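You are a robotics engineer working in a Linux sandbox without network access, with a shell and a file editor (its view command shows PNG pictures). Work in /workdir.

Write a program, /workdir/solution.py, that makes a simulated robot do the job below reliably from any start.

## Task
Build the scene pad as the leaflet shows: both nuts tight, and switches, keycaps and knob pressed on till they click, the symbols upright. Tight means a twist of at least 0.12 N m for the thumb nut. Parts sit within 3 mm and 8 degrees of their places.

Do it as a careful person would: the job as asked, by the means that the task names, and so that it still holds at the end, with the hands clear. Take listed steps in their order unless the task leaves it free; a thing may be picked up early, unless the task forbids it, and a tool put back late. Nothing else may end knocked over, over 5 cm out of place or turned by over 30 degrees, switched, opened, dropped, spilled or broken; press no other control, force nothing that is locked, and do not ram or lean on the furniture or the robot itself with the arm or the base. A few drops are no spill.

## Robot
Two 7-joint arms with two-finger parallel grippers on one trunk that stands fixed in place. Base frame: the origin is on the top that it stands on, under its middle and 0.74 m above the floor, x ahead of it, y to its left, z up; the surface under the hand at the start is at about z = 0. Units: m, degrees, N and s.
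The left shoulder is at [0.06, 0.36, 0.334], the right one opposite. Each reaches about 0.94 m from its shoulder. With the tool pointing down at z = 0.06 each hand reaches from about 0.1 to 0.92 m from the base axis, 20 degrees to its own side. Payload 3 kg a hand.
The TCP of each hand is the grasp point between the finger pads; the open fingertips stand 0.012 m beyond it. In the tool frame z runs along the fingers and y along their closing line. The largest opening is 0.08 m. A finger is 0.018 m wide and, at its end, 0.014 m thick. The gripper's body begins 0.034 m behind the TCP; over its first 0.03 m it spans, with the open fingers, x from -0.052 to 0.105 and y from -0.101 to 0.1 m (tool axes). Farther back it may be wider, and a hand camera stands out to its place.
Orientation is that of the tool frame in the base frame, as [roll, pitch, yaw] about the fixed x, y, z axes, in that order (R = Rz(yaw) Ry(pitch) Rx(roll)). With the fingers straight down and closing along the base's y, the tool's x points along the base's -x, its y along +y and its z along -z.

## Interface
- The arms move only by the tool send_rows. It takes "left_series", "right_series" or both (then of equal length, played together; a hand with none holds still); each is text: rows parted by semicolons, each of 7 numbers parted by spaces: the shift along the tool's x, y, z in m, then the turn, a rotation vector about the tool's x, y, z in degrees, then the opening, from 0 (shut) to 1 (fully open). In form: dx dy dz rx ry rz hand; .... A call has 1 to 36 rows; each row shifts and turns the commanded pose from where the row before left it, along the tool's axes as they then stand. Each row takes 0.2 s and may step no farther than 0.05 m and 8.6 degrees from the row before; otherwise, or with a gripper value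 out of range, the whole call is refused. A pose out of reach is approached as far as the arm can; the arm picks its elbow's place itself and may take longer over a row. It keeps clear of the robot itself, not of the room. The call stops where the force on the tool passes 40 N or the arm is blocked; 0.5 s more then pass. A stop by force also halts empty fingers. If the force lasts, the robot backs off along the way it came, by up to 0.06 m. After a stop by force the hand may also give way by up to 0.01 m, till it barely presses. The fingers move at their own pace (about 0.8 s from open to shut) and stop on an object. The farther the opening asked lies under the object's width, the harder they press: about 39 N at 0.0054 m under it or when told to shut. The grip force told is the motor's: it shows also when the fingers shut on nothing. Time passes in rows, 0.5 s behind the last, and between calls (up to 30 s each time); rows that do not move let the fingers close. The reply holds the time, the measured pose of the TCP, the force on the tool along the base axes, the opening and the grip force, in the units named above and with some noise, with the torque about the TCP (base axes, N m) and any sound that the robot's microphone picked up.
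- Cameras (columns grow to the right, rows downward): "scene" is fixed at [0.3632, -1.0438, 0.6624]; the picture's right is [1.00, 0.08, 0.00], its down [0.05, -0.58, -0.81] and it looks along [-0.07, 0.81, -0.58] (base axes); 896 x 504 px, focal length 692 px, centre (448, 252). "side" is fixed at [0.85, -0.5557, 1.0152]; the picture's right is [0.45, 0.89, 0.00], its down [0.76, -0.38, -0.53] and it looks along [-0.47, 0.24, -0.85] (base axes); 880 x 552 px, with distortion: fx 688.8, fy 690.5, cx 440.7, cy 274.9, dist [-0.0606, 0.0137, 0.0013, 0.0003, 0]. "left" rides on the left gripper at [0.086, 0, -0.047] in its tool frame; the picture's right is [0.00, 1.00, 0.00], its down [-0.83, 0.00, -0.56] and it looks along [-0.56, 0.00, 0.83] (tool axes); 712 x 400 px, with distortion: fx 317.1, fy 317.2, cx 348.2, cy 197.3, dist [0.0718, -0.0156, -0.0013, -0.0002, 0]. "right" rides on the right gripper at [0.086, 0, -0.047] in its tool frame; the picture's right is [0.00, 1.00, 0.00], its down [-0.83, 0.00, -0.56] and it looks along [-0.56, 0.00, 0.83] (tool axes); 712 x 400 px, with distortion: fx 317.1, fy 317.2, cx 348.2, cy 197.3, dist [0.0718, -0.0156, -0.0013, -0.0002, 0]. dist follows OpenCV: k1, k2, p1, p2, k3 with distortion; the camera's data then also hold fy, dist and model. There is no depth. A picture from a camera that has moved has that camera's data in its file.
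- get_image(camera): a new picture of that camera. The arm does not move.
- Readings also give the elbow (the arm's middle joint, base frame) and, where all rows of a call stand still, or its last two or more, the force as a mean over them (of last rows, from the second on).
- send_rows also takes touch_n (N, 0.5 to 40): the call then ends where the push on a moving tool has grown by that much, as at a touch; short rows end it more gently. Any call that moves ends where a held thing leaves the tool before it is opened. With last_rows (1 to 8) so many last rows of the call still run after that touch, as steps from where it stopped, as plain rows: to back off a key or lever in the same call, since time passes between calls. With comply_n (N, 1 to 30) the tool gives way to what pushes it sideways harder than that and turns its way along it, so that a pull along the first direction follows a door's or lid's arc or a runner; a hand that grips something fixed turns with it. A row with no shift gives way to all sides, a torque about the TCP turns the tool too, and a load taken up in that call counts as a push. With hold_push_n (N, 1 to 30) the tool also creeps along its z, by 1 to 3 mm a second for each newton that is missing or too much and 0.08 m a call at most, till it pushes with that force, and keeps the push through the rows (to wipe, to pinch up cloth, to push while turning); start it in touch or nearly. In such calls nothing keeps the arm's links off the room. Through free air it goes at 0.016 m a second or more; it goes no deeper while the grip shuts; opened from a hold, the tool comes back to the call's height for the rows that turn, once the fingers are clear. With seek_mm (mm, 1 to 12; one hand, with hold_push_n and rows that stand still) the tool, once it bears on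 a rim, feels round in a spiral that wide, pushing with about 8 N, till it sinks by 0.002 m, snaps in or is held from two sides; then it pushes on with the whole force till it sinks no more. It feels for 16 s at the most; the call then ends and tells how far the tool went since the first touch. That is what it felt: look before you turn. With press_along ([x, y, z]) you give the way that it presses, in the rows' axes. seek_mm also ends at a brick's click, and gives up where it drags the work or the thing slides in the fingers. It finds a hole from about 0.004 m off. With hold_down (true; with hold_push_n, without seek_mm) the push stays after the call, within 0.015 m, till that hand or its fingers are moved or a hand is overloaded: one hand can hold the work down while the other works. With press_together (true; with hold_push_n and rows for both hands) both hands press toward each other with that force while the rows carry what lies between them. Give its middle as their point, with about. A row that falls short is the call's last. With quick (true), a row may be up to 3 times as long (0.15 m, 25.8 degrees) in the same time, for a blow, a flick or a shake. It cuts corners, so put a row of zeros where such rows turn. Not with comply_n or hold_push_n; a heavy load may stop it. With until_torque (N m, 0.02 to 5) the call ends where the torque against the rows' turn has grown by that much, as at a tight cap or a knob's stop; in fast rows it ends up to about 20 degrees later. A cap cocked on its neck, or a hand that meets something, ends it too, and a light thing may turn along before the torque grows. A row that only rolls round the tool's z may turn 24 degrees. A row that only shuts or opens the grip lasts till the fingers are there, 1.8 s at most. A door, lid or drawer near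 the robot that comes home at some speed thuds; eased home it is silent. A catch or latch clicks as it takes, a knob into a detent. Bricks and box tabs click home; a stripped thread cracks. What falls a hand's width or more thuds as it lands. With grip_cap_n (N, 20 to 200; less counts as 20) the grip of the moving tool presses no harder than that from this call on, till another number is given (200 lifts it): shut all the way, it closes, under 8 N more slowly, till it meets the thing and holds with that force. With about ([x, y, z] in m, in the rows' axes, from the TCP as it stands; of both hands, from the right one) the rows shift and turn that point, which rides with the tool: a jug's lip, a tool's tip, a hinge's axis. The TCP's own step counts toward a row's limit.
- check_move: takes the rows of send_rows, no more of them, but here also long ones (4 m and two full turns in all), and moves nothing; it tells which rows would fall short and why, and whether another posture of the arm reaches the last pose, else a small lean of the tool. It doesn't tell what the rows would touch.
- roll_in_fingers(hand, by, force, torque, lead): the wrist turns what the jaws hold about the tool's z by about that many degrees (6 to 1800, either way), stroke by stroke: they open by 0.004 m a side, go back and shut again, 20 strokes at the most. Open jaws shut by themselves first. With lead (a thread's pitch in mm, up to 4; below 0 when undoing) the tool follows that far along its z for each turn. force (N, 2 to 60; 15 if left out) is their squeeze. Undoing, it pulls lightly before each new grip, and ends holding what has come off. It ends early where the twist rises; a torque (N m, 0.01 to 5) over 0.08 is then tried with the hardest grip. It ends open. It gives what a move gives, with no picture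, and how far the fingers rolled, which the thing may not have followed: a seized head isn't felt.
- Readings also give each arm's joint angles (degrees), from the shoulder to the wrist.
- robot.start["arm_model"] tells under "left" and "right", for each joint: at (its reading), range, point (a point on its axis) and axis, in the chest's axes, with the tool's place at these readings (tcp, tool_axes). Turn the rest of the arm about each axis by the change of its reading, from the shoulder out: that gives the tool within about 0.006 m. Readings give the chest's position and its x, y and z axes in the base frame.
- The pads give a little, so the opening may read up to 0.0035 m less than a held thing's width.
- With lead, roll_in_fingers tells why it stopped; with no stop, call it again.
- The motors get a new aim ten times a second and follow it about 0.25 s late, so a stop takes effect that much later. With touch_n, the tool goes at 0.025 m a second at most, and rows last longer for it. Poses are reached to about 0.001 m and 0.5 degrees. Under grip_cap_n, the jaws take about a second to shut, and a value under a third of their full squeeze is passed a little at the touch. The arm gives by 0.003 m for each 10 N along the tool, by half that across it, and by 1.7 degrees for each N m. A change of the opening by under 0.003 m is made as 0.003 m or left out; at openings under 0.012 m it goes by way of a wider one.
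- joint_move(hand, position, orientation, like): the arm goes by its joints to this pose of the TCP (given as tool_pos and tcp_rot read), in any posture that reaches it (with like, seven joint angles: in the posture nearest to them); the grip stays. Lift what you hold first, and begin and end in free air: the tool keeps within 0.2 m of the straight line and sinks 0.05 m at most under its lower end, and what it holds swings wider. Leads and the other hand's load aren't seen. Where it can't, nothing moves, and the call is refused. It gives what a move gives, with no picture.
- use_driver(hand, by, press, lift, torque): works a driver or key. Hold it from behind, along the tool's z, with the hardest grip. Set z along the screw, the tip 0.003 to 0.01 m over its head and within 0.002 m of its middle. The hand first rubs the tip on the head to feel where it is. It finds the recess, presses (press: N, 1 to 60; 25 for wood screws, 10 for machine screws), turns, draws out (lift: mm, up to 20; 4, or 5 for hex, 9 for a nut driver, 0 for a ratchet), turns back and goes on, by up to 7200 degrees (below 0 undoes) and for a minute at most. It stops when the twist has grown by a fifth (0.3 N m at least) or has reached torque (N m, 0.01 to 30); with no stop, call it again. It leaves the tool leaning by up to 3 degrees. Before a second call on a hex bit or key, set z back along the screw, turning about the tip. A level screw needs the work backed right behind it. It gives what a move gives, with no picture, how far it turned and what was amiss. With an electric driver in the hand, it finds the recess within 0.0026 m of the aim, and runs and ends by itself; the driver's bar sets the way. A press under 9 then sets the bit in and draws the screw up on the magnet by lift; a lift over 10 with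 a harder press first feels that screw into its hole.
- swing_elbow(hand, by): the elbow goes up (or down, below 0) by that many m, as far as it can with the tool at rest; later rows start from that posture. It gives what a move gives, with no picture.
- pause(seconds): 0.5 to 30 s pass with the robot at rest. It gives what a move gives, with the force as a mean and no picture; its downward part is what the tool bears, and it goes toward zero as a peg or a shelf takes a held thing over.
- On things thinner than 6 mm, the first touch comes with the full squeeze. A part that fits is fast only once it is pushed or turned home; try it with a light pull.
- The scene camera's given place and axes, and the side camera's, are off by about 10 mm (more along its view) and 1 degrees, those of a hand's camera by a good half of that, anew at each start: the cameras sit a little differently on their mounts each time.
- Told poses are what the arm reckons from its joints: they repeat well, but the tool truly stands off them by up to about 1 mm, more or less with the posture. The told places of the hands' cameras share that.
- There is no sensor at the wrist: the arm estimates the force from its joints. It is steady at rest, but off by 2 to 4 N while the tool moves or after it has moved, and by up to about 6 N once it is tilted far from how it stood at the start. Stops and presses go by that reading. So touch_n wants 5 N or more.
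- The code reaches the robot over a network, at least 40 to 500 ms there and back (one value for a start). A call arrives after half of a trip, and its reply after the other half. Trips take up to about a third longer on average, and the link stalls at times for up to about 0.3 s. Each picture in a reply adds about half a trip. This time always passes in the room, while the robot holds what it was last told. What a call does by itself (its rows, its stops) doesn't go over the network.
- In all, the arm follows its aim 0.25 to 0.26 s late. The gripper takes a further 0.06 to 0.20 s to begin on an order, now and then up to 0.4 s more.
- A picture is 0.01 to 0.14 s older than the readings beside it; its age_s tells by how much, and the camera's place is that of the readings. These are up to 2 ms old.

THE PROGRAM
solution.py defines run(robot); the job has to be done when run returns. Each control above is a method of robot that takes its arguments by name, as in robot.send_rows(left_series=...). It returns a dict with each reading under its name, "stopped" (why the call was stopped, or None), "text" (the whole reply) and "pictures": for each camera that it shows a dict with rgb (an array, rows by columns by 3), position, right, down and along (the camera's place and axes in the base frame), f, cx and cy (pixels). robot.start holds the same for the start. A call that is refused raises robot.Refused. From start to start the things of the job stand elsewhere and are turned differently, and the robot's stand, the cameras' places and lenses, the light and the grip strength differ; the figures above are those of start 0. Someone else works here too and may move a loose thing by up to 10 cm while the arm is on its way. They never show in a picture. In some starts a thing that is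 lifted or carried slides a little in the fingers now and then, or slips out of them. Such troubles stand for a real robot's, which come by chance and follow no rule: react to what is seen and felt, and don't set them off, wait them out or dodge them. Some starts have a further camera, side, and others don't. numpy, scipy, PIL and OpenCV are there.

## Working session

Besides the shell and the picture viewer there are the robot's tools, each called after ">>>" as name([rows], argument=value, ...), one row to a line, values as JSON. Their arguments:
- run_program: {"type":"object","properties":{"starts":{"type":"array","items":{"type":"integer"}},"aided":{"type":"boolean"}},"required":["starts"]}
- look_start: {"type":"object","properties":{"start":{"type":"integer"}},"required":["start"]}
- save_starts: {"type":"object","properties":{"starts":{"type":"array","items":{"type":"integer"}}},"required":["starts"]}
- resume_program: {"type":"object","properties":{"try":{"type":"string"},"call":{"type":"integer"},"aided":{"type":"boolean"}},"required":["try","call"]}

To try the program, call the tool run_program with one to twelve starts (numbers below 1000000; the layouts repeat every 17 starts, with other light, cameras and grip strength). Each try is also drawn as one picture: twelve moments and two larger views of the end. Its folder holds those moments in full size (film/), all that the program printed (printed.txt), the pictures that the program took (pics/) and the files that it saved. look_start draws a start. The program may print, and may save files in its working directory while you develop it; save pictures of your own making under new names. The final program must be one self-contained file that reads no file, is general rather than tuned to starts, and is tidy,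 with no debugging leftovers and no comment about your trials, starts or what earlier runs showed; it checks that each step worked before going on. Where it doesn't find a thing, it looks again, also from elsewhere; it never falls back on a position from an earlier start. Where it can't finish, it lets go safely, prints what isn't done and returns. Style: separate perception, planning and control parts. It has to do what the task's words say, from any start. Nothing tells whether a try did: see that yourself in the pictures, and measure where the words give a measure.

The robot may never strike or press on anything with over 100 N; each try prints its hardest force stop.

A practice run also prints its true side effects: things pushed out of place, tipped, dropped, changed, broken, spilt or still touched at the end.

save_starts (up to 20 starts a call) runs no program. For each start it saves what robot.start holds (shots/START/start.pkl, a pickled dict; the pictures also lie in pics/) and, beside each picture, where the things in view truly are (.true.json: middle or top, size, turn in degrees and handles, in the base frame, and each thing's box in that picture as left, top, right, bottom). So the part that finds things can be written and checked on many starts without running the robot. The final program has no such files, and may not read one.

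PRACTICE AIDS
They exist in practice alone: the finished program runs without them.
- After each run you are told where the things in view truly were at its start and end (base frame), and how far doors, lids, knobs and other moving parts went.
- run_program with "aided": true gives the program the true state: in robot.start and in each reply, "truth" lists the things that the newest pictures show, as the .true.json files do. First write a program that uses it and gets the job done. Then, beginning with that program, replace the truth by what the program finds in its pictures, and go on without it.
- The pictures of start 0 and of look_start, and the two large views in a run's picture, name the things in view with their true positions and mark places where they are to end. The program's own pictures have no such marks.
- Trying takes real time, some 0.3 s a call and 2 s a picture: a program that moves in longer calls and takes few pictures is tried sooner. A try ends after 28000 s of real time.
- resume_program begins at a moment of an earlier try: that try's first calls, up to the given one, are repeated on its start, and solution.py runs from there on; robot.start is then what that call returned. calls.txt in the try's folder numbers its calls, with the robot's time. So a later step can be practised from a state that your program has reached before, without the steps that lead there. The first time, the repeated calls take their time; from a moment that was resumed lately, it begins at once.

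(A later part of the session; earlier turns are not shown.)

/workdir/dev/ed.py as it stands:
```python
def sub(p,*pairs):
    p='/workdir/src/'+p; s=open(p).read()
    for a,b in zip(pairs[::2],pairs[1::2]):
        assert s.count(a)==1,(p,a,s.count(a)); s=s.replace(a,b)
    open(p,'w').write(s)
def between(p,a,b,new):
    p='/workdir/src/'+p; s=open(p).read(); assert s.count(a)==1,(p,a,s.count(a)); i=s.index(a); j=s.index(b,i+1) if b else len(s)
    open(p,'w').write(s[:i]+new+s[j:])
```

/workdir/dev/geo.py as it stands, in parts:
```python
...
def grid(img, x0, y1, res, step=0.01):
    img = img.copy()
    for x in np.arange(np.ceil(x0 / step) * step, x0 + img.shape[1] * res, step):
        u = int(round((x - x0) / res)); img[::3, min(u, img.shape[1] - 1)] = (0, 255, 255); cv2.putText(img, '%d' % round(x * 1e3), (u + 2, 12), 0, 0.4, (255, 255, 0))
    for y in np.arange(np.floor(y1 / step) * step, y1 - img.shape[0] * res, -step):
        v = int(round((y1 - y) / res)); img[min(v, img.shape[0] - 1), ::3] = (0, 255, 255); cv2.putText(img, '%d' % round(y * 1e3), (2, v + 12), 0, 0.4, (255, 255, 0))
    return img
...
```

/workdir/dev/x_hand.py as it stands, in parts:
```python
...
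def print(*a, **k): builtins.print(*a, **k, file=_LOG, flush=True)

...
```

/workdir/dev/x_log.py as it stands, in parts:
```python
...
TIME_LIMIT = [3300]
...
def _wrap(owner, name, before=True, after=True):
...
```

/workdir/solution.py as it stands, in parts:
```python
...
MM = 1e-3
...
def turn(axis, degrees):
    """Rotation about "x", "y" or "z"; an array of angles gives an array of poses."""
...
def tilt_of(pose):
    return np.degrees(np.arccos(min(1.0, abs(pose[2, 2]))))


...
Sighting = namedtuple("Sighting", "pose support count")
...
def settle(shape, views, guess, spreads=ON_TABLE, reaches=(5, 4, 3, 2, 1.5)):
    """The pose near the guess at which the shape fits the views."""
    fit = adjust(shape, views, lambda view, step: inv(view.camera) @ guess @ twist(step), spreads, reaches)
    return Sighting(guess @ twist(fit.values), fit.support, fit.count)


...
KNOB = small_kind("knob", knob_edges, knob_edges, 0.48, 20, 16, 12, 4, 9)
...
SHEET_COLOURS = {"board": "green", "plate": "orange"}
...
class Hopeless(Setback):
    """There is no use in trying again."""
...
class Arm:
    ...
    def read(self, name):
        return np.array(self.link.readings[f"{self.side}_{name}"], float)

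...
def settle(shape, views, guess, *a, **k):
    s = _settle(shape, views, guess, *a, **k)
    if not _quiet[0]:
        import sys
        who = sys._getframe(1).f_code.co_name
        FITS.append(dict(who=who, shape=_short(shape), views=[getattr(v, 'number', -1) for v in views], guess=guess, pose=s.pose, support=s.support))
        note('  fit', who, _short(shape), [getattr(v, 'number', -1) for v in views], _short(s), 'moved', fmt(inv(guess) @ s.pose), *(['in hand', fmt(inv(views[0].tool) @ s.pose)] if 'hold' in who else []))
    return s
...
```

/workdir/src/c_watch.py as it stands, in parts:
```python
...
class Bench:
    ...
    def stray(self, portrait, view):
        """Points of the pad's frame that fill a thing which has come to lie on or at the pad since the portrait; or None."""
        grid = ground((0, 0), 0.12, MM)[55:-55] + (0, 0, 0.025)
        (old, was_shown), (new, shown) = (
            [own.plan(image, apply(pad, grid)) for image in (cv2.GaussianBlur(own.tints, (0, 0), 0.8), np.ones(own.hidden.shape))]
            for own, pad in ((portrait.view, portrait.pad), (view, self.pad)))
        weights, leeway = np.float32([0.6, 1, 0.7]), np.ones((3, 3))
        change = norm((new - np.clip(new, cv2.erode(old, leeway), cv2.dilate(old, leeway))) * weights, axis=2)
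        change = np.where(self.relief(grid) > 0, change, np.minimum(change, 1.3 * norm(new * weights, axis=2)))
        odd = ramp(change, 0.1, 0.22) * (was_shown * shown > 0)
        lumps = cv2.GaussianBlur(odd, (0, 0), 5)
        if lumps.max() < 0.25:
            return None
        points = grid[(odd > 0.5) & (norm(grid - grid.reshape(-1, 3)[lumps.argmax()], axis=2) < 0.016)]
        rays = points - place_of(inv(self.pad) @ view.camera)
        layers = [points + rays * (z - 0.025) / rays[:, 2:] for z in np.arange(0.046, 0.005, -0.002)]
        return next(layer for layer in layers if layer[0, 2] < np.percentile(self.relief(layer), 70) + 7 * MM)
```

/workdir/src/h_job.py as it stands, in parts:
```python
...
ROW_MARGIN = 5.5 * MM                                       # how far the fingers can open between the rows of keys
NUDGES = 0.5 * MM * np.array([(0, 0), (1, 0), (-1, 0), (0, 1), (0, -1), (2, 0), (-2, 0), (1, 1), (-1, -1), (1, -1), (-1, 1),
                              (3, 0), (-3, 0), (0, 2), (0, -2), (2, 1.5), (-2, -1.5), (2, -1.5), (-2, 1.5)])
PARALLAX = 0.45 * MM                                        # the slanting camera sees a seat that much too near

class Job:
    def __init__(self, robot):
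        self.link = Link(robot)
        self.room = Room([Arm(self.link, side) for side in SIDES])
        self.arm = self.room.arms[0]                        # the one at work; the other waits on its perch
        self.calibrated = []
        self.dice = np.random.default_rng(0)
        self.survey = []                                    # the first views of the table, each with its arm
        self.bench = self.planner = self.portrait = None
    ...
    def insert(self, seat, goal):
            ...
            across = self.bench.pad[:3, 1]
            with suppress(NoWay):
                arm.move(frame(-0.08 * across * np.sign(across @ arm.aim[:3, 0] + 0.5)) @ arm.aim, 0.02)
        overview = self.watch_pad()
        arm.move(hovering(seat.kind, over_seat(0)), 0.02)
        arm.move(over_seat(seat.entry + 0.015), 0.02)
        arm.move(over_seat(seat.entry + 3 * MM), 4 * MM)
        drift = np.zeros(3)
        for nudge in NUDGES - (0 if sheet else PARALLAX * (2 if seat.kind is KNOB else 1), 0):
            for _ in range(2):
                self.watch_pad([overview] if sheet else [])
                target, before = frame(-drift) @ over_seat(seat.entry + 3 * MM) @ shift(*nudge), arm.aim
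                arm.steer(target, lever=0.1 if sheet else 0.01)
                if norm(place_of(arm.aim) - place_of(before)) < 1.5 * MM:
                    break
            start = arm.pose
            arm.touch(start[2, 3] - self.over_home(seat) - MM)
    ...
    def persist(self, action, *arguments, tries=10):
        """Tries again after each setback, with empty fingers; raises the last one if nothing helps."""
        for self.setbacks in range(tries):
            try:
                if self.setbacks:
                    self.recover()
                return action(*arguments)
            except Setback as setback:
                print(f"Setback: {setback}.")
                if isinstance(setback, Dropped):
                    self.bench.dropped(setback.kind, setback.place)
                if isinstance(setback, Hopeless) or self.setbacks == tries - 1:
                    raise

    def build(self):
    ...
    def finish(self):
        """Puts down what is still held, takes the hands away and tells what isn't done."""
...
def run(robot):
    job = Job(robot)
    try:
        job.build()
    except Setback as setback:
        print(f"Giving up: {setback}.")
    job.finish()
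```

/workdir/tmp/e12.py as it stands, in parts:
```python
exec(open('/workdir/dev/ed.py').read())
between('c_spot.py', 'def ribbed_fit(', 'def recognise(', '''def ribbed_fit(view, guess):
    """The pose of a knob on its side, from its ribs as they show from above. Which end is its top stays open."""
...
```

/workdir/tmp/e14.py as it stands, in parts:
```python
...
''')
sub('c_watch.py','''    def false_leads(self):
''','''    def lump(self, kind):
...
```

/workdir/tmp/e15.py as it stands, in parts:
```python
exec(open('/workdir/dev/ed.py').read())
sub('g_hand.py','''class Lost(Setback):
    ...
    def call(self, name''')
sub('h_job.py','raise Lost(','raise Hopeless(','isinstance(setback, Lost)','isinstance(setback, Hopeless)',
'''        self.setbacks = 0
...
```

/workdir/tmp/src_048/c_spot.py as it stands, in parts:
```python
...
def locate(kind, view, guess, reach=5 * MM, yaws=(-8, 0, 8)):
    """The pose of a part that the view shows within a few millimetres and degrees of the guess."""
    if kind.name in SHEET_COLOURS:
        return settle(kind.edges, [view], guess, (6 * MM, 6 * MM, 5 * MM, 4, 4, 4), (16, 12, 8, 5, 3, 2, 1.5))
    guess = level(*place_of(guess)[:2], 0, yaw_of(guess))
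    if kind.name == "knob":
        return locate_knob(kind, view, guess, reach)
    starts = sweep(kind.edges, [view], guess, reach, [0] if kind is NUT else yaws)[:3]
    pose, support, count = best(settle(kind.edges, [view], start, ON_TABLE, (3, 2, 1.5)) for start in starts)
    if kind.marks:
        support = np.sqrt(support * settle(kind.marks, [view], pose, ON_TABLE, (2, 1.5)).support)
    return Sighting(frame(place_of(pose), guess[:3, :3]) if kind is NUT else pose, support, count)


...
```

```bash
cd /workdir; cat > tmp/e16.py <<'E'
exec(open('/workdir/dev/ed.py').read())
between('h_job.py','NUDGES = ','class Job','''NUDGES = np.array([(0, 0), (-1, 0), (1, 0), (0, 1), (0, -1), (-2, 0), (2, 0), (-1, 1), (-1, -1), (1, 1), (1, -1),
                   (-2, 1.5), (-2, -1.5), (-3, 0), (3, 0), (0, 2), (0, -2), (2, 1.5), (2, -1.5)])


def nudges_for(kind):
    """Offsets of the tool at which to try a part in turn. The slanting camera sees the small seats a little too near."""
    step, parallax = (0.5, 0) if kind.name in SHEET_COLOURS else (0.7, 1.2) if kind is KNOB else (0.5, 0.45)
    return (step * NUDGES - (parallax, 0)) * MM


''')
sub('h_job.py','for nudge in NUDGES - (0 if sheet else PARALLAX * (2 if seat.kind is KNOB else 1), 0):','for nudge in nudges_for(seat.kind):')
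sub('c_spot.py','''        return settle(kind.edges, [view], guess, (6 * MM, 6 * MM, 5 * MM, 4, 4, 4), (16, 12, 8, 5, 3, 2, 1.5))
''','''        pose, support, count = settle(kind.edges, [view], guess, (6 * MM, 6 * MM, 5 * MM, 4, 4, 4), (16, 12, 8, 5, 3, 2, 1.5))
        return Sighting(pose, support * (tilt_of(pose) < 42), count)
''')
E
python tmp/e16.py; python build.py; python -m pyflakes solution.py 2>&1 | head; sed -n 100,104p runs/051_start26/calls.txt | cut -c1-400; ls runs/051_start26/pics | head -5; head -c 900 runs/051_start26/pics/$(ls runs/051_start26/pics | grep json | sed -n 12p); awk 'length>130' solution.py | wc -l; awk 'length>120' solution.py | wc -l
```

```text
2496 lines
python3.13: No module named pyflakes
100 177.7 s send_rows
101 179.5 s send_rows
102 182.9 s send_rows
103 184.7 s send_rows
104 185.9 s send_rows
000_left.json
000_left.png
000_right.json
000_right.png
000_scene.json
{"position": [0.2265, 0.0848, 0.0736], "right": [1.0, -0.0024, -0.007], "down": [0.0019, -0.8266, 0.5629], "along": [-0.0071, -0.5629, -0.8265], "f": 317.1, "cx": 348.2, "cy": 197.3, "fy": 317.2, "dist": [0.0718, -0.0156, -0.0013, -0.0002, 0], "model": "radial", "age_s": 0.018}5
43
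```

```bash
cd /workdir; python - <<'E'
import re,glob
out=[]
for f in sorted(glob.glob('runs/04[4-8]*/log.txt')):
    t=0; cur=None; t0=0
    for l in open(f):
        m=re.match(r'\s+#\d+ (\d+\.\d) ',l)
        if m: t=float(m[1])
        m=re.match(r'> mount \((.*)\)',l)
        if m and m[1]!=cur:
            if cur: out.append((round(t-t0),f[5:16],cur))
            cur,t0=m[1],t
print(sorted(out)[::-1][:14])
E
cat > tmp/e17.py <<'E'
exec(open('/workdir/dev/ed.py').read())
sub('c_watch.py','''        if lumps.max() < 0.25:
            return None
        points = grid[(odd > 0.5) & (norm(grid - grid.reshape(-1, 3)[lumps.argmax()], axis=2) < 0.016)]
''','''        points = grid[(odd > 0.5) & (norm(grid - grid.reshape(-1, 3)[lumps.argmax()], axis=2) < 0.016)]
        if lumps.max() < 0.25 or not len(points):
            return None
''')
sub('h_job.py','''            except Setback as setback:
                print(f"Setback''','''            except (Setback, ValueError) as setback:        # the latter from a view that no fit can be made in
                print(f"Setback''','''        print(f"Giving up: {setback}.")
    job.finish()''','''        print(f"Giving up: {setback}.")
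    finally:
        job.finish()''')
E
python tmp/e17.py; python build.py
```

```text
[(768, '045_start30', 'pause switch'), (733, '048_start43', 'plus cap'), (671, '044_start35', 'board'), (588, '047_start8/', 'play cap'), (478, '048_start53', 'right nut'), (454, '045_start30', 'right nut'), (447, '047_start6/', 'play cap'), (430, '048_start46', 'minus switch'), (407, '048_start42', 'right nut'), (388, '044_start34', 'right nut'), (350, '048_start45', 'right nut'), (348, '044_start36', 'right nut'), (328, '047_start1/', 'board'), (326, '045_start30', 'left nut')]
2497 lines
```

```bash
cd /workdir; python - <<'E'
exec(open('/workdir/dev/ed.py').read())
sub('h_job.py','''                if isinstance(setback, Hopeless) or self.setbacks == tries - 1:
                    raise
''','''                if isinstance(setback, Hopeless):
                    raise
        raise Hopeless("trying again doesn't help")
''','''"""Tries again after each setback, with empty fingers; raises the last one if nothing helps."""''','''"""Tries again after each setback, with empty fingers."""''')
E
cat > dev/q10.py <<'E'

TIME_LIMIT[0] = 3200
for _n in 'try_to_take move_aside make_room drag_off'.split(): _wrap(Job, _n)
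E
python build.py && cp solution.py tmp/clean_A.py && cp -r src tmp/src_A && python build.py show.py x_log.py q10.py && python -c "import solution"
```

```text
2498 lines
2663 lines
```

>>> run_program(starts=[102,105,106,115,118,112,108,111,104,116,117,110])

```text
start 102: the program ran to its end; ended at 2037 s after 1075 calls; force stops 0; side effects: none; picture: runs/052_start102/film.png
truly, at the start (base frame, m): scene pad board middle [0.399, -0.084, 0.012], turned -39.0 degrees; switch plate middle [0.204, 0.007, 0.015], turned -23.0 degrees; thumb nut middle [0.428, -0.256, 0.006], turned 136.0 degrees; thumb nut middle [0.505, -0.188, 0.006], turned 92.0 degrees; key switch middle [0.317, -0.329, 0.008], turned -54.0 degrees; key switch middle [0.395, -0.42, 0.008], turned 49.0 degrees; key switch middle [0.464, -0.313, 0.008], turned 138.0 degrees; key switch middle [0.433, -0.211, 0.008], turned -68.0 degrees; key switch middle [0.258, -0.416, 0.008], turned 111.0 degrees; key switch middle [0.223, -0.282, 0.008], turned 42.0 degrees; record keycap middle [0.217, -0.465, 0.005], turned -7.0 degrees; play keycap middle [0.55, -0.365, 0.005], turned 21.0 degrees; pause keycap middle [0.492, -0.407, 0.005], turned -6.0 degrees; stop keycap middle [0.399, -0.285, 0.005], turned 77.0 degrees; plus keycap middle [0.347, -0.402, 0.005], turned 143.0 degrees; minus keycap middle [0.555, -0.211, 0.005], turned 10.0 degrees
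truly, at the end (base frame, m): scene pad board middle [0.303, -0.191, 0.024], turned -47.0 degrees; switch plate middle [0.302, -0.192, 0.018], turned -47.0 degrees; thumb nut middle [0.263, -0.131, 0.026], turned 128.0 degrees; thumb nut middle [0.358, -0.234, 0.026], turned 56.0 degrees; key switch middle [0.302, -0.167, 0.023], turned -47.0 degrees; key switch middle [0.277, -0.19, 0.023], turned -137.0 degrees; key switch middle [0.26, -0.173, 0.023], turned 43.0 degrees; key switch middle [0.293, -0.208, 0.023], turned -137.0 degrees; key switch middle [0.319, -0.184, 0.023], turned 43.0 degrees; key switch middle [0.286, -0.149, 0.023], turned 133.0 degrees; record keycap middle [0.286, -0.149, 0.032], turned 133.0 degrees; play keycap middle [0.302, -0.167, 0.032], turned -47.0 degrees; pause keycap middle [0.319, -0.184, 0.032], turned 133.0 degrees; stop keycap middle [0.26, -0.173, 0.032], turned 43.0 degrees; plus keycap middle [0.277, -0.19, 0.032], turned 43.0 degrees; minus keycap middle [0.293, -0.208, 0.032], turned 133.0 degrees
The scene pad is built.

start 105: the program ran to its end; ended at 1914 s after 1021 calls; force stops 0; side effects: none; picture: runs/052_start105/film.png
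truly, at the start (base frame, m): scene pad board middle [0.197, 0.06, 0.012], turned -17.0 degrees; switch plate middle [0.345, 0.14, 0.015], turned -101.0 degrees; thumb nut middle [0.247, -0.239, 0.006], turned 48.0 degrees; thumb nut middle [0.075, -0.045, 0.006], turned -155.0 degrees; key switch middle [0.317, -0.126, 0.008], turned 77.0 degrees; key switch middle [0.312, -0.197, 0.008], turned -67.0 degrees; key switch middle [0.404, -0.082, 0.008], turned 78.0 degrees; key switch middle [0.185, -0.381, 0.008], turned -132.0 degrees; key switch middle [0.113, -0.141, 0.008], turned -113.0 degrees; key switch middle [0.047, -0.145, 0.008], turned 69.0 degrees; record keycap middle [0.245, -0.475, 0.005], turned -40.0 degrees; play keycap middle [0.307, -0.019, 0.005], turned 54.0 degrees; pause keycap middle [0.092, -0.19, 0.005], turned 51.0 degrees; stop keycap middle [0.358, -0.013, 0.005], turned -138.0 degrees; plus keycap middle [0.373, -0.213, 0.005], turned 123.0 degrees; minus keycap middle [0.33, -0.33, 0.005], turned 24.0 degrees
truly, at the end (base frame, m): scene pad board middle [0.226, -0.101, 0.024], turned -91.0 degrees; switch plate middle [0.226, -0.101, 0.018], turned -92.0 degrees; thumb nut middle [0.24, -0.03, 0.026], turned 25.0 degrees; thumb nut middle [0.236, -0.17, 0.026], turned -29.0 degrees; key switch middle [0.209, -0.082, 0.023], turned -2.0 degrees; key switch middle [0.208, -0.106, 0.023], turned -92.0 degrees; key switch middle [0.243, -0.107, 0.023], turned -2.0 degrees; key switch middle [0.21, -0.058, 0.023], turned -92.0 degrees; key switch middle [0.244, -0.059, 0.023], turned -92.0 degrees; key switch middle [0.244, -0.083, 0.023], turned 88.0 degrees; record keycap middle [0.244, -0.059, 0.032], turned 179.0 degrees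; play keycap middle [0.244, -0.083, 0.032], turned -92.0 degrees; pause keycap middle [0.243, -0.107, 0.032], turned 89.0 degrees; stop keycap middle [0.21, -0.058, 0.032], turned 178.0 degrees; plus keycap middle [0.209, -0.082, 0.032], turned 178.0 degrees; minus keycap middle [0.208, -0.106, 0.032], turned 88.0 degrees
Setback: the nut slipped out of the fingers.
Setback: the left arm found no way.
The scene pad is built.

start 106: the program ran to its end; ended at 2420 s after 1223 calls; force stops 0; side effects: none; picture: runs/052_start106/film.png
truly, at the start (base frame, m): scene pad board middle [0.292, 0.008, 0.022], turned -99.0 degrees; switch plate middle [0.382, -0.007, 0.015], turned -99.0 degrees; thumb nut middle [0.193, -0.426, 0.006], turned -6.0 degrees; thumb nut middle [0.431, -0.505, 0.006], turned 161.0 degrees; key switch middle [0.347, -0.313, 0.008], turned 127.0 degrees; key switch middle [0.32, -0.452, 0.008], turned 169.0 degrees; key switch middle [0.366, -0.275, 0.008], turned -6.0 degrees; key switch middle [0.292, -0.412, 0.008], turned 111.0 degrees; key switch middle [0.427, -0.449, 0.008], turned -61.0 degrees; key switch middle [0.122, -0.575, 0.008], turned -152.0 degrees; record keycap middle [0.239, -0.386, 0.005], turned -61.0 degrees; play keycap middle [0.377, -0.475, 0.005], turned -75.0 degrees; pause keycap middle [0.395, -0.167, 0.005], turned -96.0 degrees; stop keycap middle [0.369, -0.382, 0.005], turned -124.0 degrees; plus keycap middle [0.157, -0.202, 0.005], turned -101.0 degrees; minus keycap middle [0.293, -0.53, 0.005], turned 35.0 degrees
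truly, at the end (base frame, m): scene pad board middle [0.275, -0.251, 0.024], turned -93.0 degrees; switch plate middle [0.275, -0.252, 0.018], turned -93.0 degrees; thumb nut middle [0.29, -0.182, 0.026], turned 60.0 degrees; thumb nut middle [0.283, -0.322, 0.026], turned -132.0 degrees; key switch middle [0.293, -0.235, 0.023], turned -3.0 degrees; key switch middle [0.258, -0.233, 0.023], turned -93.0 degrees; key switch middle [0.295, -0.211, 0.023], turned -3.0 degrees; key switch middle [0.26, -0.209, 0.023], turned -93.0 degrees; key switch middle [0.257, -0.257, 0.023], turned -3.0 degrees; key switch middle [0.292, -0.259, 0.023], turned -3.0 degrees; record keycap middle [0.295, -0.211, 0.032], turned 178.0 degrees; play keycap middle [0.293, -0.235, 0.032], turned -93.0 degrees; pause keycap middle [0.292, -0.259, 0.032], turned -93.0 degrees; stop keycap middle [0.26, -0.209, 0.032], turned 87.0 degrees; plus keycap middle [0.258, -0.233, 0.032], turned -93.0 degrees; minus keycap middle [0.257, -0.257, 0.032], turned 86.0 degrees
The scene pad is built.

start 115: the program ran to its end; ended at 1850 s after 1110 calls; force stops 0; side effects: none; picture: runs/052_start115/film.png
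truly, at the start (base frame, m): scene pad board middle [0.11, -0.182, 0.012], turned -2.0 degrees; switch plate middle [0.422, -0.027, 0.015], turned -78.0 degrees; thumb nut middle [0.229, -0.507, 0.006], turned -152.0 degrees; thumb nut middle [0.174, -0.014, 0.006], turned 46.0 degrees; key switch middle [0.185, -0.475, 0.008], turned -19.0 degrees; key switch middle [0.295, -0.446, 0.008], turned -136.0 degrees; key switch middle [0.111, -0.593, 0.008], turned -4.0 degrees; key switch middle [0.319, -0.557, 0.008], turned -91.0 degrees; key switch middle [0.238, -0.378, 0.008], turned 152.0 degrees; key switch middle [0.349, -0.253, 0.008], turned 74.0 degrees; record keycap middle [0.397, -0.329, 0.005], turned -166.0 degrees; play keycap middle [0.232, -0.122, 0.005], turned -113.0 degrees; pause keycap middle [0.208, -0.259, 0.005], turned -162.0 degrees; stop keycap middle [0.435, -0.19, 0.005], turned 55.0 degrees; plus keycap middle [0.345, -0.445, 0.005], turned 11.0 degrees; minus keycap middle [0.413, -0.26, 0.005], turned 78.0 degrees
truly, at the end (base frame, m): scene pad board middle [0.276, -0.249, 0.024], turned -91.0 degrees; switch plate middle [0.276, -0.249, 0.018], turned -91.0 degrees; thumb nut middle [0.287, -0.319, 0.026], turned 70.0 degrees; thumb nut middle [0.289, -0.179, 0.026], turned -1.0 degrees; key switch middle [0.293, -0.255, 0.023], turned -1.0 degrees; key switch middle [0.258, -0.255, 0.023], turned 179.0 degrees; key switch middle [0.258, -0.231, 0.023], turned 89.0 degrees; key switch middle [0.259, -0.207, 0.023], turned -91.0 degrees; key switch middle [0.293, -0.231, 0.023], turned 179.0 degrees; key switch middle [0.294, -0.207, 0.023], turned 179.0 degrees; record keycap middle [0.294, -0.207, 0.032], turned 179.0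 degrees; play keycap middle [0.293, -0.231, 0.032], turned -90.0 degrees; pause keycap middle [0.293, -0.255, 0.032], turned -91.0 degrees; stop keycap middle [0.259, -0.207, 0.032], turned 0.0 degrees; plus keycap middle [0.258, -0.231, 0.032], turned -91.0 degrees; minus keycap middle [0.258, -0.255, 0.032], turned 89.0 degrees
The scene pad is built.

start 118: the program ran to its end; ended at 2307 s after 1209 calls; force stops 0; side effects: none; picture: runs/052_start118/film.png
truly, at the start (base frame, m): scene pad board middle [0.35, -0.05, 0.012], turned -91.0 degrees; switch plate middle [0.23, -0.019, 0.015], turned -109.0 degrees; thumb nut middle [0.096, -0.162, 0.006], turned 121.0 degrees; thumb nut middle [0.094, -0.215, 0.006], turned -49.0 degrees; key switch middle [0.352, -0.352, 0.008], turned 42.0 degrees; key switch middle [0.23, -0.383, 0.008], turned -173.0 degrees; key switch middle [0.268, -0.504, 0.008], turned -152.0 degrees; key switch middle [0.151, -0.22, 0.008], turned -169.0 degrees; key switch middle [0.346, -0.264, 0.008], turned 170.0 degrees; key switch middle [0.185, -0.226, 0.008], turned -85.0 degrees; record keycap middle [0.144, -0.265, 0.005], turned -50.0 degrees; play keycap middle [0.368, -0.471, 0.005], turned 19.0 degrees; pause keycap middle [0.443, -0.259, 0.005], turned 15.0 degrees; stop keycap middle [0.203, -0.349, 0.005], turned 10.0 degrees; plus keycap middle [0.217, -0.571, 0.005], turned 12.0 degrees; minus keycap middle [0.448, -0.163, 0.005], turned 128.0 degrees
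truly, at the end (base frame, m): scene pad board middle [0.277, -0.25, 0.024], turned -91.0 degrees; switch plate middle [0.276, -0.25, 0.018], turned -91.0 degrees; thumb nut middle [0.287, -0.32, 0.026], turned 98.0 degrees; thumb nut middle [0.289, -0.18, 0.026], turned -40.0 degrees; key switch middle [0.259, -0.232, 0.023], turned 89.0 degrees; key switch middle [0.259, -0.208, 0.023], turned 89.0 degrees; key switch middle [0.259, -0.256, 0.023], turned 179.0 degrees; key switch middle [0.294, -0.257, 0.023], turned 179.0 degrees; key switch middle [0.294, -0.209, 0.023], turned 89.0 degrees; key switch middle [0.294, -0.233, 0.023], turned -1.0 degrees; record keycap middle [0.294, -0.209, 0.032], turned -91.0 degrees; play keycap middle [0.294, -0.233, 0.032], turned -91.0 degrees; pause keycap middle [0.294, -0.257, 0.032], turned -91.0 degrees; stop keycap middle [0.259, -0.208, 0.032], turned 89.0 degrees; plus keycap middle [0.259, -0.232, 0.032], turned -1.0 degrees; minus keycap middle [0.259, -0.256, 0.032], turned 89.0 degrees
Setback: a part lies out of reach.
Setback: the plate doesn't lie flat.
Setback: the nut isn't where it was.
The scene pad is built.

start 112: the program ran to its end; ended at 1835 s after 1036 calls; force stops 1, the hardest at 40 N; side effects: none; picture: runs/052_start112/film.png
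truly, at the start (base frame, m): scene pad board middle [0.194, 0.253, 0.016], turned 168.0 degrees; switch plate middle [0.323, 0.208, 0.015], turned -116.0 degrees; thumb nut middle [0.332, 0.069, 0.006], turned 174.0 degrees; thumb nut middle [0.027, -0.161, 0.006], turned -148.0 degrees; key switch middle [0.071, -0.169, 0.008], turned 129.0 degrees; key switch middle [0.131, -0.271, 0.008], turned -152.0 degrees; key switch middle [0.348, -0.305, 0.008], turned 162.0 degrees; key switch middle [0.048, 0.073, 0.008], turned -149.0 degrees; key switch middle [0.362, -0.37, 0.008], turned 118.0 degrees; key switch middle [0.4, 0.072, 0.008], turned -132.0 degrees; record keycap middle [0.211, -0.198, 0.005], turned -107.0 degrees; play keycap middle [0.117, 0.054, 0.005], turned 167.0 degrees; pause keycap middle [0.238, -0.371, 0.005], turned 57.0 degrees; stop keycap middle [0.131, -0.022, 0.005], turned 87.0 degrees; plus keycap middle [0.179, -0.148, 0.005], turned 171.0 degrees; minus keycap middle [0.169, -0.216, 0.005], turned 39.0 degrees
truly, at the end (base frame, m): scene pad board middle [0.225, 0.005, 0.024], turned -94.0 degrees; switch plate middle [0.225, 0.005, 0.018], turned -94.0 degrees; thumb nut middle [0.242, 0.073, 0.026], turned 120.0 degrees; thumb nut middle [0.231, -0.066, 0.026], turned -143.0 degrees; key switch middle [0.244, 0.022, 0.023], turned 176.0 degrees; key switch middle [0.242, -0.002, 0.023], turned -4.0 degrees; key switch middle [0.245, 0.045, 0.023], turned -94.0 degrees; key switch middle [0.207, 0.0, 0.023], turned -4.0 degrees; key switch middle [0.209, 0.024, 0.023], turned 86.0 degrees; record keycap middle [0.245, 0.045, 0.032], turned -94.0 degrees; play keycap middle [0.244, 0.022, 0.032], turned -94.0 degrees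; pause keycap middle [0.242, -0.002, 0.032], turned 86.0 degrees; stop keycap middle [0.211, 0.048, 0.032], turned -4.0 degrees; plus keycap middle [0.209, 0.024, 0.032], turned 175.0 degrees; minus keycap middle [0.207, 0.0, 0.032], turned 86.0 degrees; volume knob middle [0.222, -0.033, 0.035], turned 89.0 degrees
Setback: the right nut doesn't get tight.
Trying another way, as the left hand can't get at the switch this way.
Trying another way, as the right hand can't get at the switch this way.
Setback: the pause isn't where it was.
The scene pad is built.

start 108: the program ran to its end; ended at 2304 s after 1297 calls; force stops 0; side effects: none; picture: runs/052_start108/film.png
truly, at the start (base frame, m): scene pad board middle [0.13, -0.166, 0.012], turned -98.0 degrees; switch plate middle [0.322, 0.006, 0.015], turned -92.0 degrees; thumb nut middle [0.347, -0.54, 0.006], turned -35.0 degrees; thumb nut middle [0.403, 0.05, 0.006], turned -98.0 degrees; key switch middle [0.094, -0.468, 0.008], turned 42.0 degrees; key switch middle [0.376, -0.432, 0.008], turned -113.0 degrees; key switch middle [0.306, -0.518, 0.008], turned -14.0 degrees; key switch middle [0.203, -0.414, 0.008], turned -42.0 degrees; key switch middle [0.402, -0.535, 0.008], turned -12.0 degrees; key switch middle [0.456, -0.507, 0.008], turned 111.0 degrees; record keycap middle [0.24, -0.543, 0.005], turned -154.0 degrees; play keycap middle [0.158, -0.588, 0.005], turned -101.0 degrees; pause keycap middle [0.331, -0.408, 0.005], turned 27.0 degrees; stop keycap middle [0.205, -0.148, 0.005], turned -59.0 degrees; plus keycap middle [0.186, -0.295, 0.005], turned 105.0 degrees; minus keycap middle [0.272, -0.418, 0.005], turned 103.0 degrees
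truly, at the end (base frame, m): scene pad board middle [0.276, -0.251, 0.024], turned -90.0 degrees; switch plate middle [0.276, -0.251, 0.018], turned -91.0 degrees; thumb nut middle [0.288, -0.18, 0.026], turned -53.0 degrees; thumb nut middle [0.287, -0.32, 0.026], turned -119.0 degrees; key switch middle [0.294, -0.233, 0.023], turned 179.0 degrees; key switch middle [0.293, -0.257, 0.023], turned -1.0 degrees; key switch middle [0.259, -0.208, 0.023], turned 89.0 degrees; key switch middle [0.294, -0.209, 0.023], turned -91.0 degrees; key switch middle [0.259, -0.232, 0.023], turned -1.0 degrees; key switch middle [0.258, -0.256, 0.023], turned 179.0 degrees; record keycap middle [0.294, -0.209, 0.032], turned -91.0 degrees; play keycap middle [0.294, -0.233, 0.032], turned -90.0 degrees; pause keycap middle [0.293, -0.257, 0.032], turned -91.0 degrees; stop keycap middle [0.259, -0.208, 0.032], turned -90.0 degrees; plus keycap middle [0.259, -0.232, 0.032], turned -91.0 degrees; minus keycap middle [0.258, -0.256, 0.032], turned 89.0 degrees
Trying another way, as the left hand can't get at the switch this way.
Trying another way, as the left hand can't get at the plus this way.
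The scene pad is built.

start 111: the program ran to its end; ended at 2397 s after 1484 calls; force stops 1, the hardest at 40 N; side effects: none; picture: runs/052_start111/film.png
truly, at the start (base frame, m): scene pad board middle [0.07, 0.146, 0.012], turned 97.0 degrees; switch plate middle [0.363, 0.225, 0.015], turned -72.0 degrees; thumb nut middle [0.256, -0.164, 0.006], turned -44.0 degrees; thumb nut middle [0.165, -0.189, 0.006], turned -163.0 degrees; key switch middle [0.057, -0.205, 0.008], turned -146.0 degrees; key switch middle [0.301, -0.175, 0.008], turned 133.0 degrees; key switch middle [0.371, -0.14, 0.008], turned 27.0 degrees; key switch middle [0.131, -0.264, 0.008], turned -165.0 degrees; key switch middle [0.373, -0.102, 0.008], turned -18.0 degrees; key switch middle [0.368, 0.063, 0.008], turned 97.0 degrees; record keycap middle [0.114, -0.041, 0.005], turned -157.0 degrees; play keycap middle [0.399, -0.204, 0.005], turned -105.0 degrees; pause keycap middle [0.268, -0.24, 0.005], turned -145.0 degrees; stop keycap middle [0.143, -0.001, 0.005], turned 0.0 degrees; plus keycap middle [0.087, -0.082, 0.005], turned 142.0 degrees; minus keycap middle [0.251, -0.401, 0.005], turned 71.0 degrees
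truly, at the end (base frame, m): scene pad board middle [0.23, 0.0, 0.024], turned -92.0 degrees; switch plate middle [0.23, 0.0, 0.018], turned -92.0 degrees; thumb nut middle [0.243, 0.07, 0.026], turned -35.0 degrees; thumb nut middle [0.239, -0.07, 0.026], turned -158.0 degrees; key switch middle [0.213, 0.042, 0.023], turned -91.0 degrees; key switch middle [0.247, -0.006, 0.023], turned 88.0 degrees; key switch middle [0.213, 0.018, 0.023], turned -2.0 degrees; key switch middle [0.212, -0.006, 0.023], turned -2.0 degrees; key switch middle [0.248, 0.018, 0.023], turned -2.0 degrees; key switch middle [0.248, 0.042, 0.023], turned -1.0 degrees; record keycap middle [0.248, 0.042, 0.032], turned 178.0 degrees; play keycap middle [0.248, 0.018, 0.032], turned -91.0 degrees; pause keycap middle [0.247, -0.006, 0.032], turned 89.0 degrees; stop keycap middle [0.213, 0.042, 0.032], turned 88.0 degrees; plus keycap middle [0.213, 0.018, 0.032], turned 179.0 degrees; minus keycap middle [0.212, -0.006, 0.032], turned -91.0 degrees
Setback: the left nut doesn't get tight.
Trying another way, as the left hand can't get at the switch this way.
Trying another way, as the left hand can't get at the switch this way.
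Trying another way, as the left hand can't get at the switch this way.
Setback: the plus slipped out of the fingers.
Setback: the minus couldn't be taken.
The scene pad is built.

start 104: the program ran to its end; ended at 1930 s after 1126 calls; force stops 0; side effects: none; picture: runs/052_start104/film.png
truly, at the start (base frame, m): scene pad board middle [0.162, 0.097, 0.012], turned 126.0 degrees; switch plate middle [0.396, 0.053, 0.015], turned -97.0 degrees; thumb nut middle [0.361, -0.128, 0.006], turned 57.0 degrees; thumb nut middle [0.152, -0.181, 0.006], turned 160.0 degrees; key switch middle [0.055, -0.121, 0.008], turned 6.0 degrees; key switch middle [0.21, -0.261, 0.008], turned -79.0 degrees; key switch middle [0.423, -0.143, 0.008], turned -106.0 degrees; key switch middle [0.195, -0.162, 0.008], turned -18.0 degrees; key switch middle [0.266, -0.37, 0.008], turned -110.0 degrees; key switch middle [0.204, -0.198, 0.008], turned -80.0 degrees; record keycap middle [0.153, -0.262, 0.005], turned 172.0 degrees; play keycap middle [0.324, -0.429, 0.005], turned 5.0 degrees; pause keycap middle [0.101, -0.117, 0.005], turned -40.0 degrees; stop keycap middle [0.409, -0.196, 0.005], turned -161.0 degrees; plus keycap middle [0.225, -0.484, 0.005], turned -136.0 degrees; minus keycap middle [0.333, -0.319, 0.005], turned 127.0 degrees
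truly, at the end (base frame, m): scene pad board middle [0.276, -0.167, 0.024], turned -99.0 degrees; switch plate middle [0.276, -0.167, 0.018], turned -98.0 degrees; thumb nut middle [0.298, -0.099, 0.026], turned 30.0 degrees; thumb nut middle [0.391, -0.076, 0.006], turned -147.0 degrees; key switch middle [0.055, -0.121, 0.008], turned 6.0 degrees; key switch middle [0.21, -0.261, 0.008], turned -79.0 degrees; key switch middle [0.423, -0.143, 0.008], turned -106.0 degrees; key switch middle [0.195, -0.162, 0.008], turned -18.0 degrees; key switch middle [0.266, -0.37, 0.008], turned -110.0 degrees; key switch middle [0.204, -0.198, 0.008], turned -80.0 degrees; record keycap middle [0.153, -0.262, 0.005], turned 172.0 degrees; play keycap middle [0.324, -0.429, 0.005], turned 5.0 degrees; pause keycap middle [0.101, -0.117, 0.005], turned -40.0 degrees; stop keycap middle [0.409, -0.196, 0.005], turned -161.0 degrees; plus keycap middle [0.225, -0.484, 0.005], turned -136.0 degrees; minus keycap middle [0.333, -0.319, 0.005], turned 127.0 degrees
Setback: the right nut didn't go in.
Setback: the right nut didn't go in.
Setback: the right nut didn't go in.
Setback: the right nut didn't go in.
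Setback: the right nut didn't go in.
Setback: one part takes too long.
Giving up: one part takes too long.
Not done: right nut, record switch, play switch, pause switch, stop switch, plus switch, minus switch, record cap, play cap, pause cap, stop cap, plus cap, minus cap, knob.

start 116: the program ran to its end; ended at 2362 s after 1327 calls; force stops 1, the hardest at 40 N; side effects: none; picture: runs/052_start116/film.png
truly, at the start (base frame, m): scene pad board middle [0.184, 0.051, 0.022], turned -121.0 degrees; switch plate middle [0.31, 0.058, 0.015], turned -85.0 degrees; thumb nut middle [0.294, -0.379, 0.006], turned -91.0 degrees; thumb nut middle [0.391, 0.002, 0.006], turned -133.0 degrees; key switch middle [0.351, -0.07, 0.008], turned -151.0 degrees; key switch middle [0.346, -0.329, 0.008], turned 44.0 degrees; key switch middle [0.178, -0.077, 0.008], turned -30.0 degrees; key switch middle [0.357, -0.381, 0.008], turned -143.0 degrees; key switch middle [0.162, -0.521, 0.008], turned -65.0 degrees; key switch middle [0.075, -0.211, 0.008], turned -1.0 degrees; record keycap middle [0.364, -0.134, 0.005], turned -80.0 degrees; play keycap middle [0.432, -0.392, 0.005], turned 91.0 degrees; pause keycap middle [0.345, -0.244, 0.005], turned -57.0 degrees; stop keycap middle [0.114, -0.255, 0.005], turned 84.0 degrees; plus keycap middle [0.354, -0.468, 0.005], turned 92.0 degrees; minus keycap middle [0.108, -0.168, 0.005], turned -69.0 degrees
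truly, at the end (base frame, m): scene pad board middle [0.28, -0.149, 0.024], turned -97.0 degrees; switch plate middle [0.28, -0.149, 0.018], turned -97.0 degrees; thumb nut middle [0.284, -0.219, 0.026], turned -61.0 degrees; thumb nut middle [0.3, -0.08, 0.026], turned 50.0 degrees; key switch middle [0.3, -0.133, 0.023], turned -97.0 degrees; key switch middle [0.265, -0.129, 0.023], turned -7.0 degrees; key switch middle [0.297, -0.157, 0.023], turned -7.0 degrees; key switch middle [0.268, -0.105, 0.023], turned -97.0 degrees; key switch middle [0.262, -0.153, 0.023], turned -97.0 degrees; key switch middle [0.303, -0.109, 0.023], turned -7.0 degrees; record keycap middle [0.303, -0.109, 0.032], turned -8.0 degrees; play keycap middle [0.3, -0.133, 0.032], turned -97.0 degrees; pause keycap middle [0.297, -0.157, 0.032], turned -98.0 degrees; stop keycap middle [0.268, -0.105, 0.032], turned -97.0 degrees; plus keycap middle [0.265, -0.129, 0.032], turned 82.0 degrees; minus keycap middle [0.262, -0.153, 0.032], turned -97.0 degrees
Setback: the plate slipped out of the fingers.
Setback: the switch isn't where it was.
Setback: the play slipped out of the fingers.
Setback: the play slipped out of the fingers.
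Trying another way, as the left hand can't get at the stop this way.
Setback: the place of the stop is out of reach.
The scene pad is built.

start 117: the program ran to its end; ended at 1824 s after 1085 calls; force stops 1, the hardest at 40 N; side effects: none; picture: runs/052_start117/film.png
truly, at the start (base frame, m): scene pad board middle [0.316, 0.431, 0.017], turned -166.0 degrees; switch plate middle [0.458, 0.341, 0.015], turned -166.0 degrees; thumb nut middle [0.06, 0.235, 0.006], turned 98.0 degrees; thumb nut middle [0.129, 0.151, 0.006], turned -57.0 degrees; key switch middle [0.305, -0.093, 0.008], turned 131.0 degrees; key switch middle [0.082, 0.1, 0.008], turned -129.0 degrees; key switch middle [0.264, -0.118, 0.008], turned -96.0 degrees; key switch middle [0.18, 0.025, 0.008], turned -58.0 degrees; key switch middle [0.425, 0.193, 0.008], turned 131.0 degrees; key switch middle [0.224, 0.244, 0.008], turned 162.0 degrees; record keycap middle [0.146, -0.037, 0.005], turned 165.0 degrees; play keycap middle [0.02, 0.111, 0.005], turned 145.0 degrees; pause keycap middle [0.393, 0.125, 0.005], turned 86.0 degrees; stop keycap middle [0.231, 0.318, 0.005], turned -21.0 degrees; plus keycap middle [0.128, 0.081, 0.005], turned -15.0 degrees; minus keycap middle [0.097, 0.007, 0.005], turned -151.0 degrees
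truly, at the end (base frame, m): scene pad board middle [0.302, 0.194, 0.024], turned -136.0 degrees; switch plate middle [0.301, 0.193, 0.018], turned -136.0 degrees; thumb nut middle [0.26, 0.136, 0.026], turned 141.0 degrees; thumb nut middle [0.36, 0.233, 0.026], turned -85.0 degrees; key switch middle [0.285, 0.201, 0.023], turned 134.0 degrees; key switch middle [0.302, 0.218, 0.023], turned 44.0 degrees; key switch middle [0.309, 0.176, 0.023], turned -136.0 degrees; key switch middle [0.319, 0.235, 0.023], turned -46.0 degrees; key switch middle [0.326, 0.193, 0.023], turned 134.0 degrees; key switch middle [0.344, 0.21, 0.023], turned 44.0 degrees; record keycap middle [0.344, 0.21, 0.032], turned 44.0 degrees; play keycap middle [0.326, 0.193, 0.032], turned -136.0 degrees; pause keycap middle [0.309, 0.176, 0.032], turned -136.0 degrees; stop keycap middle [0.319, 0.235, 0.032], turned 44.0 degrees; plus keycap middle [0.302, 0.218, 0.032], turned -46.0 degrees; minus keycap middle [0.285, 0.201, 0.032], turned 44.0 degrees
The scene pad is built.

start 110: the program ran to its end; ended at 2036 s after 1035 calls; force stops 0; side effects: none; picture: runs/052_start110/film.png
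truly, at the start (base frame, m): scene pad board middle [0.202, 0.273, 0.012], turned -151.0 degrees; switch plate middle [0.5, 0.325, 0.015], turned -102.0 degrees; thumb nut middle [0.284, 0.318, 0.006], turned 59.0 degrees; thumb nut middle [0.178, 0.069, 0.006], turned -123.0 degrees; key switch middle [0.117, 0.013, 0.008], turned -58.0 degrees; key switch middle [0.12, 0.063, 0.008], turned 178.0 degrees; key switch middle [0.256, -0.072, 0.008], turned 169.0 degrees; key switch middle [0.357, 0.104, 0.008], turned 116.0 degrees; key switch middle [0.228, 0.03, 0.008], turned -44.0 degrees; key switch middle [0.072, 0.078, 0.008], turned 100.0 degrees; record keycap middle [0.44, 0.168, 0.005], turned 4.0 degrees; play keycap middle [-0.031, 0.104, 0.005], turned -67.0 degrees; pause keycap middle [0.129, -0.065, 0.005], turned -140.0 degrees; stop keycap middle [0.286, 0.041, 0.005], turned 87.0 degrees; plus keycap middle [0.469, 0.126, 0.005], turned -127.0 degrees; minus keycap middle [0.158, 0.129, 0.005], turned 101.0 degrees
truly, at the end (base frame, m): scene pad board middle [0.302, 0.196, 0.024], turned -136.0 degrees; switch plate middle [0.302, 0.196, 0.018], turned -136.0 degrees; thumb nut middle [0.259, 0.138, 0.026], turned 49.0 degrees; thumb nut middle [0.36, 0.235, 0.026], turned 138.0 degrees; key switch middle [0.31, 0.179, 0.023], turned 134.0 degrees; key switch middle [0.327, 0.196, 0.023], turned 44.0 degrees; key switch middle [0.285, 0.205, 0.023], turned -136.0 degrees; key switch middle [0.344, 0.213, 0.023], turned 44.0 degrees; key switch middle [0.303, 0.221, 0.023], turned 44.0 degrees; key switch middle [0.32, 0.238, 0.023], turned 134.0 degrees; record keycap middle [0.344, 0.213, 0.032], turned 44.0 degrees; play keycap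 middle [0.327, 0.196, 0.032], turned -137.0 degrees; pause keycap middle [0.31, 0.179, 0.032], turned -136.0 degrees; stop keycap middle [0.32, 0.238, 0.032], turned -136.0 degrees; plus keycap middle [0.303, 0.221, 0.032], turned -46.0 degrees; minus keycap middle [0.285, 0.205, 0.032], turned 44.0 degrees
Trying another way, as the fingers met something at the board.
The scene pad is built.
```

```bash
cd /workdir; ls; ls runs | tail -20; wc -l src/*.py
```

```text
build.py
dev
log.txt
pics
runs
shots
solution.py
src
start0
tmp
051_start38
051_start40
051_start43
051_start44
051_start46
051_start49
051_start52
051_start53
052_start102
052_start104
052_start105
052_start106
052_start108
052_start110
052_start111
052_start112
052_start115
052_start116
052_start117
052_start118
   126 src/a_head.py
   264 src/b_sight.py
   201 src/c_shapes.py
   248 src/c_spot.py
   213 src/c_watch.py
   111 src/d_kin.py
   197 src/e_room.py
   275 src/f_grasp.py
   251 src/g_hand.py
   612 src/h_job.py
  2498 total
```

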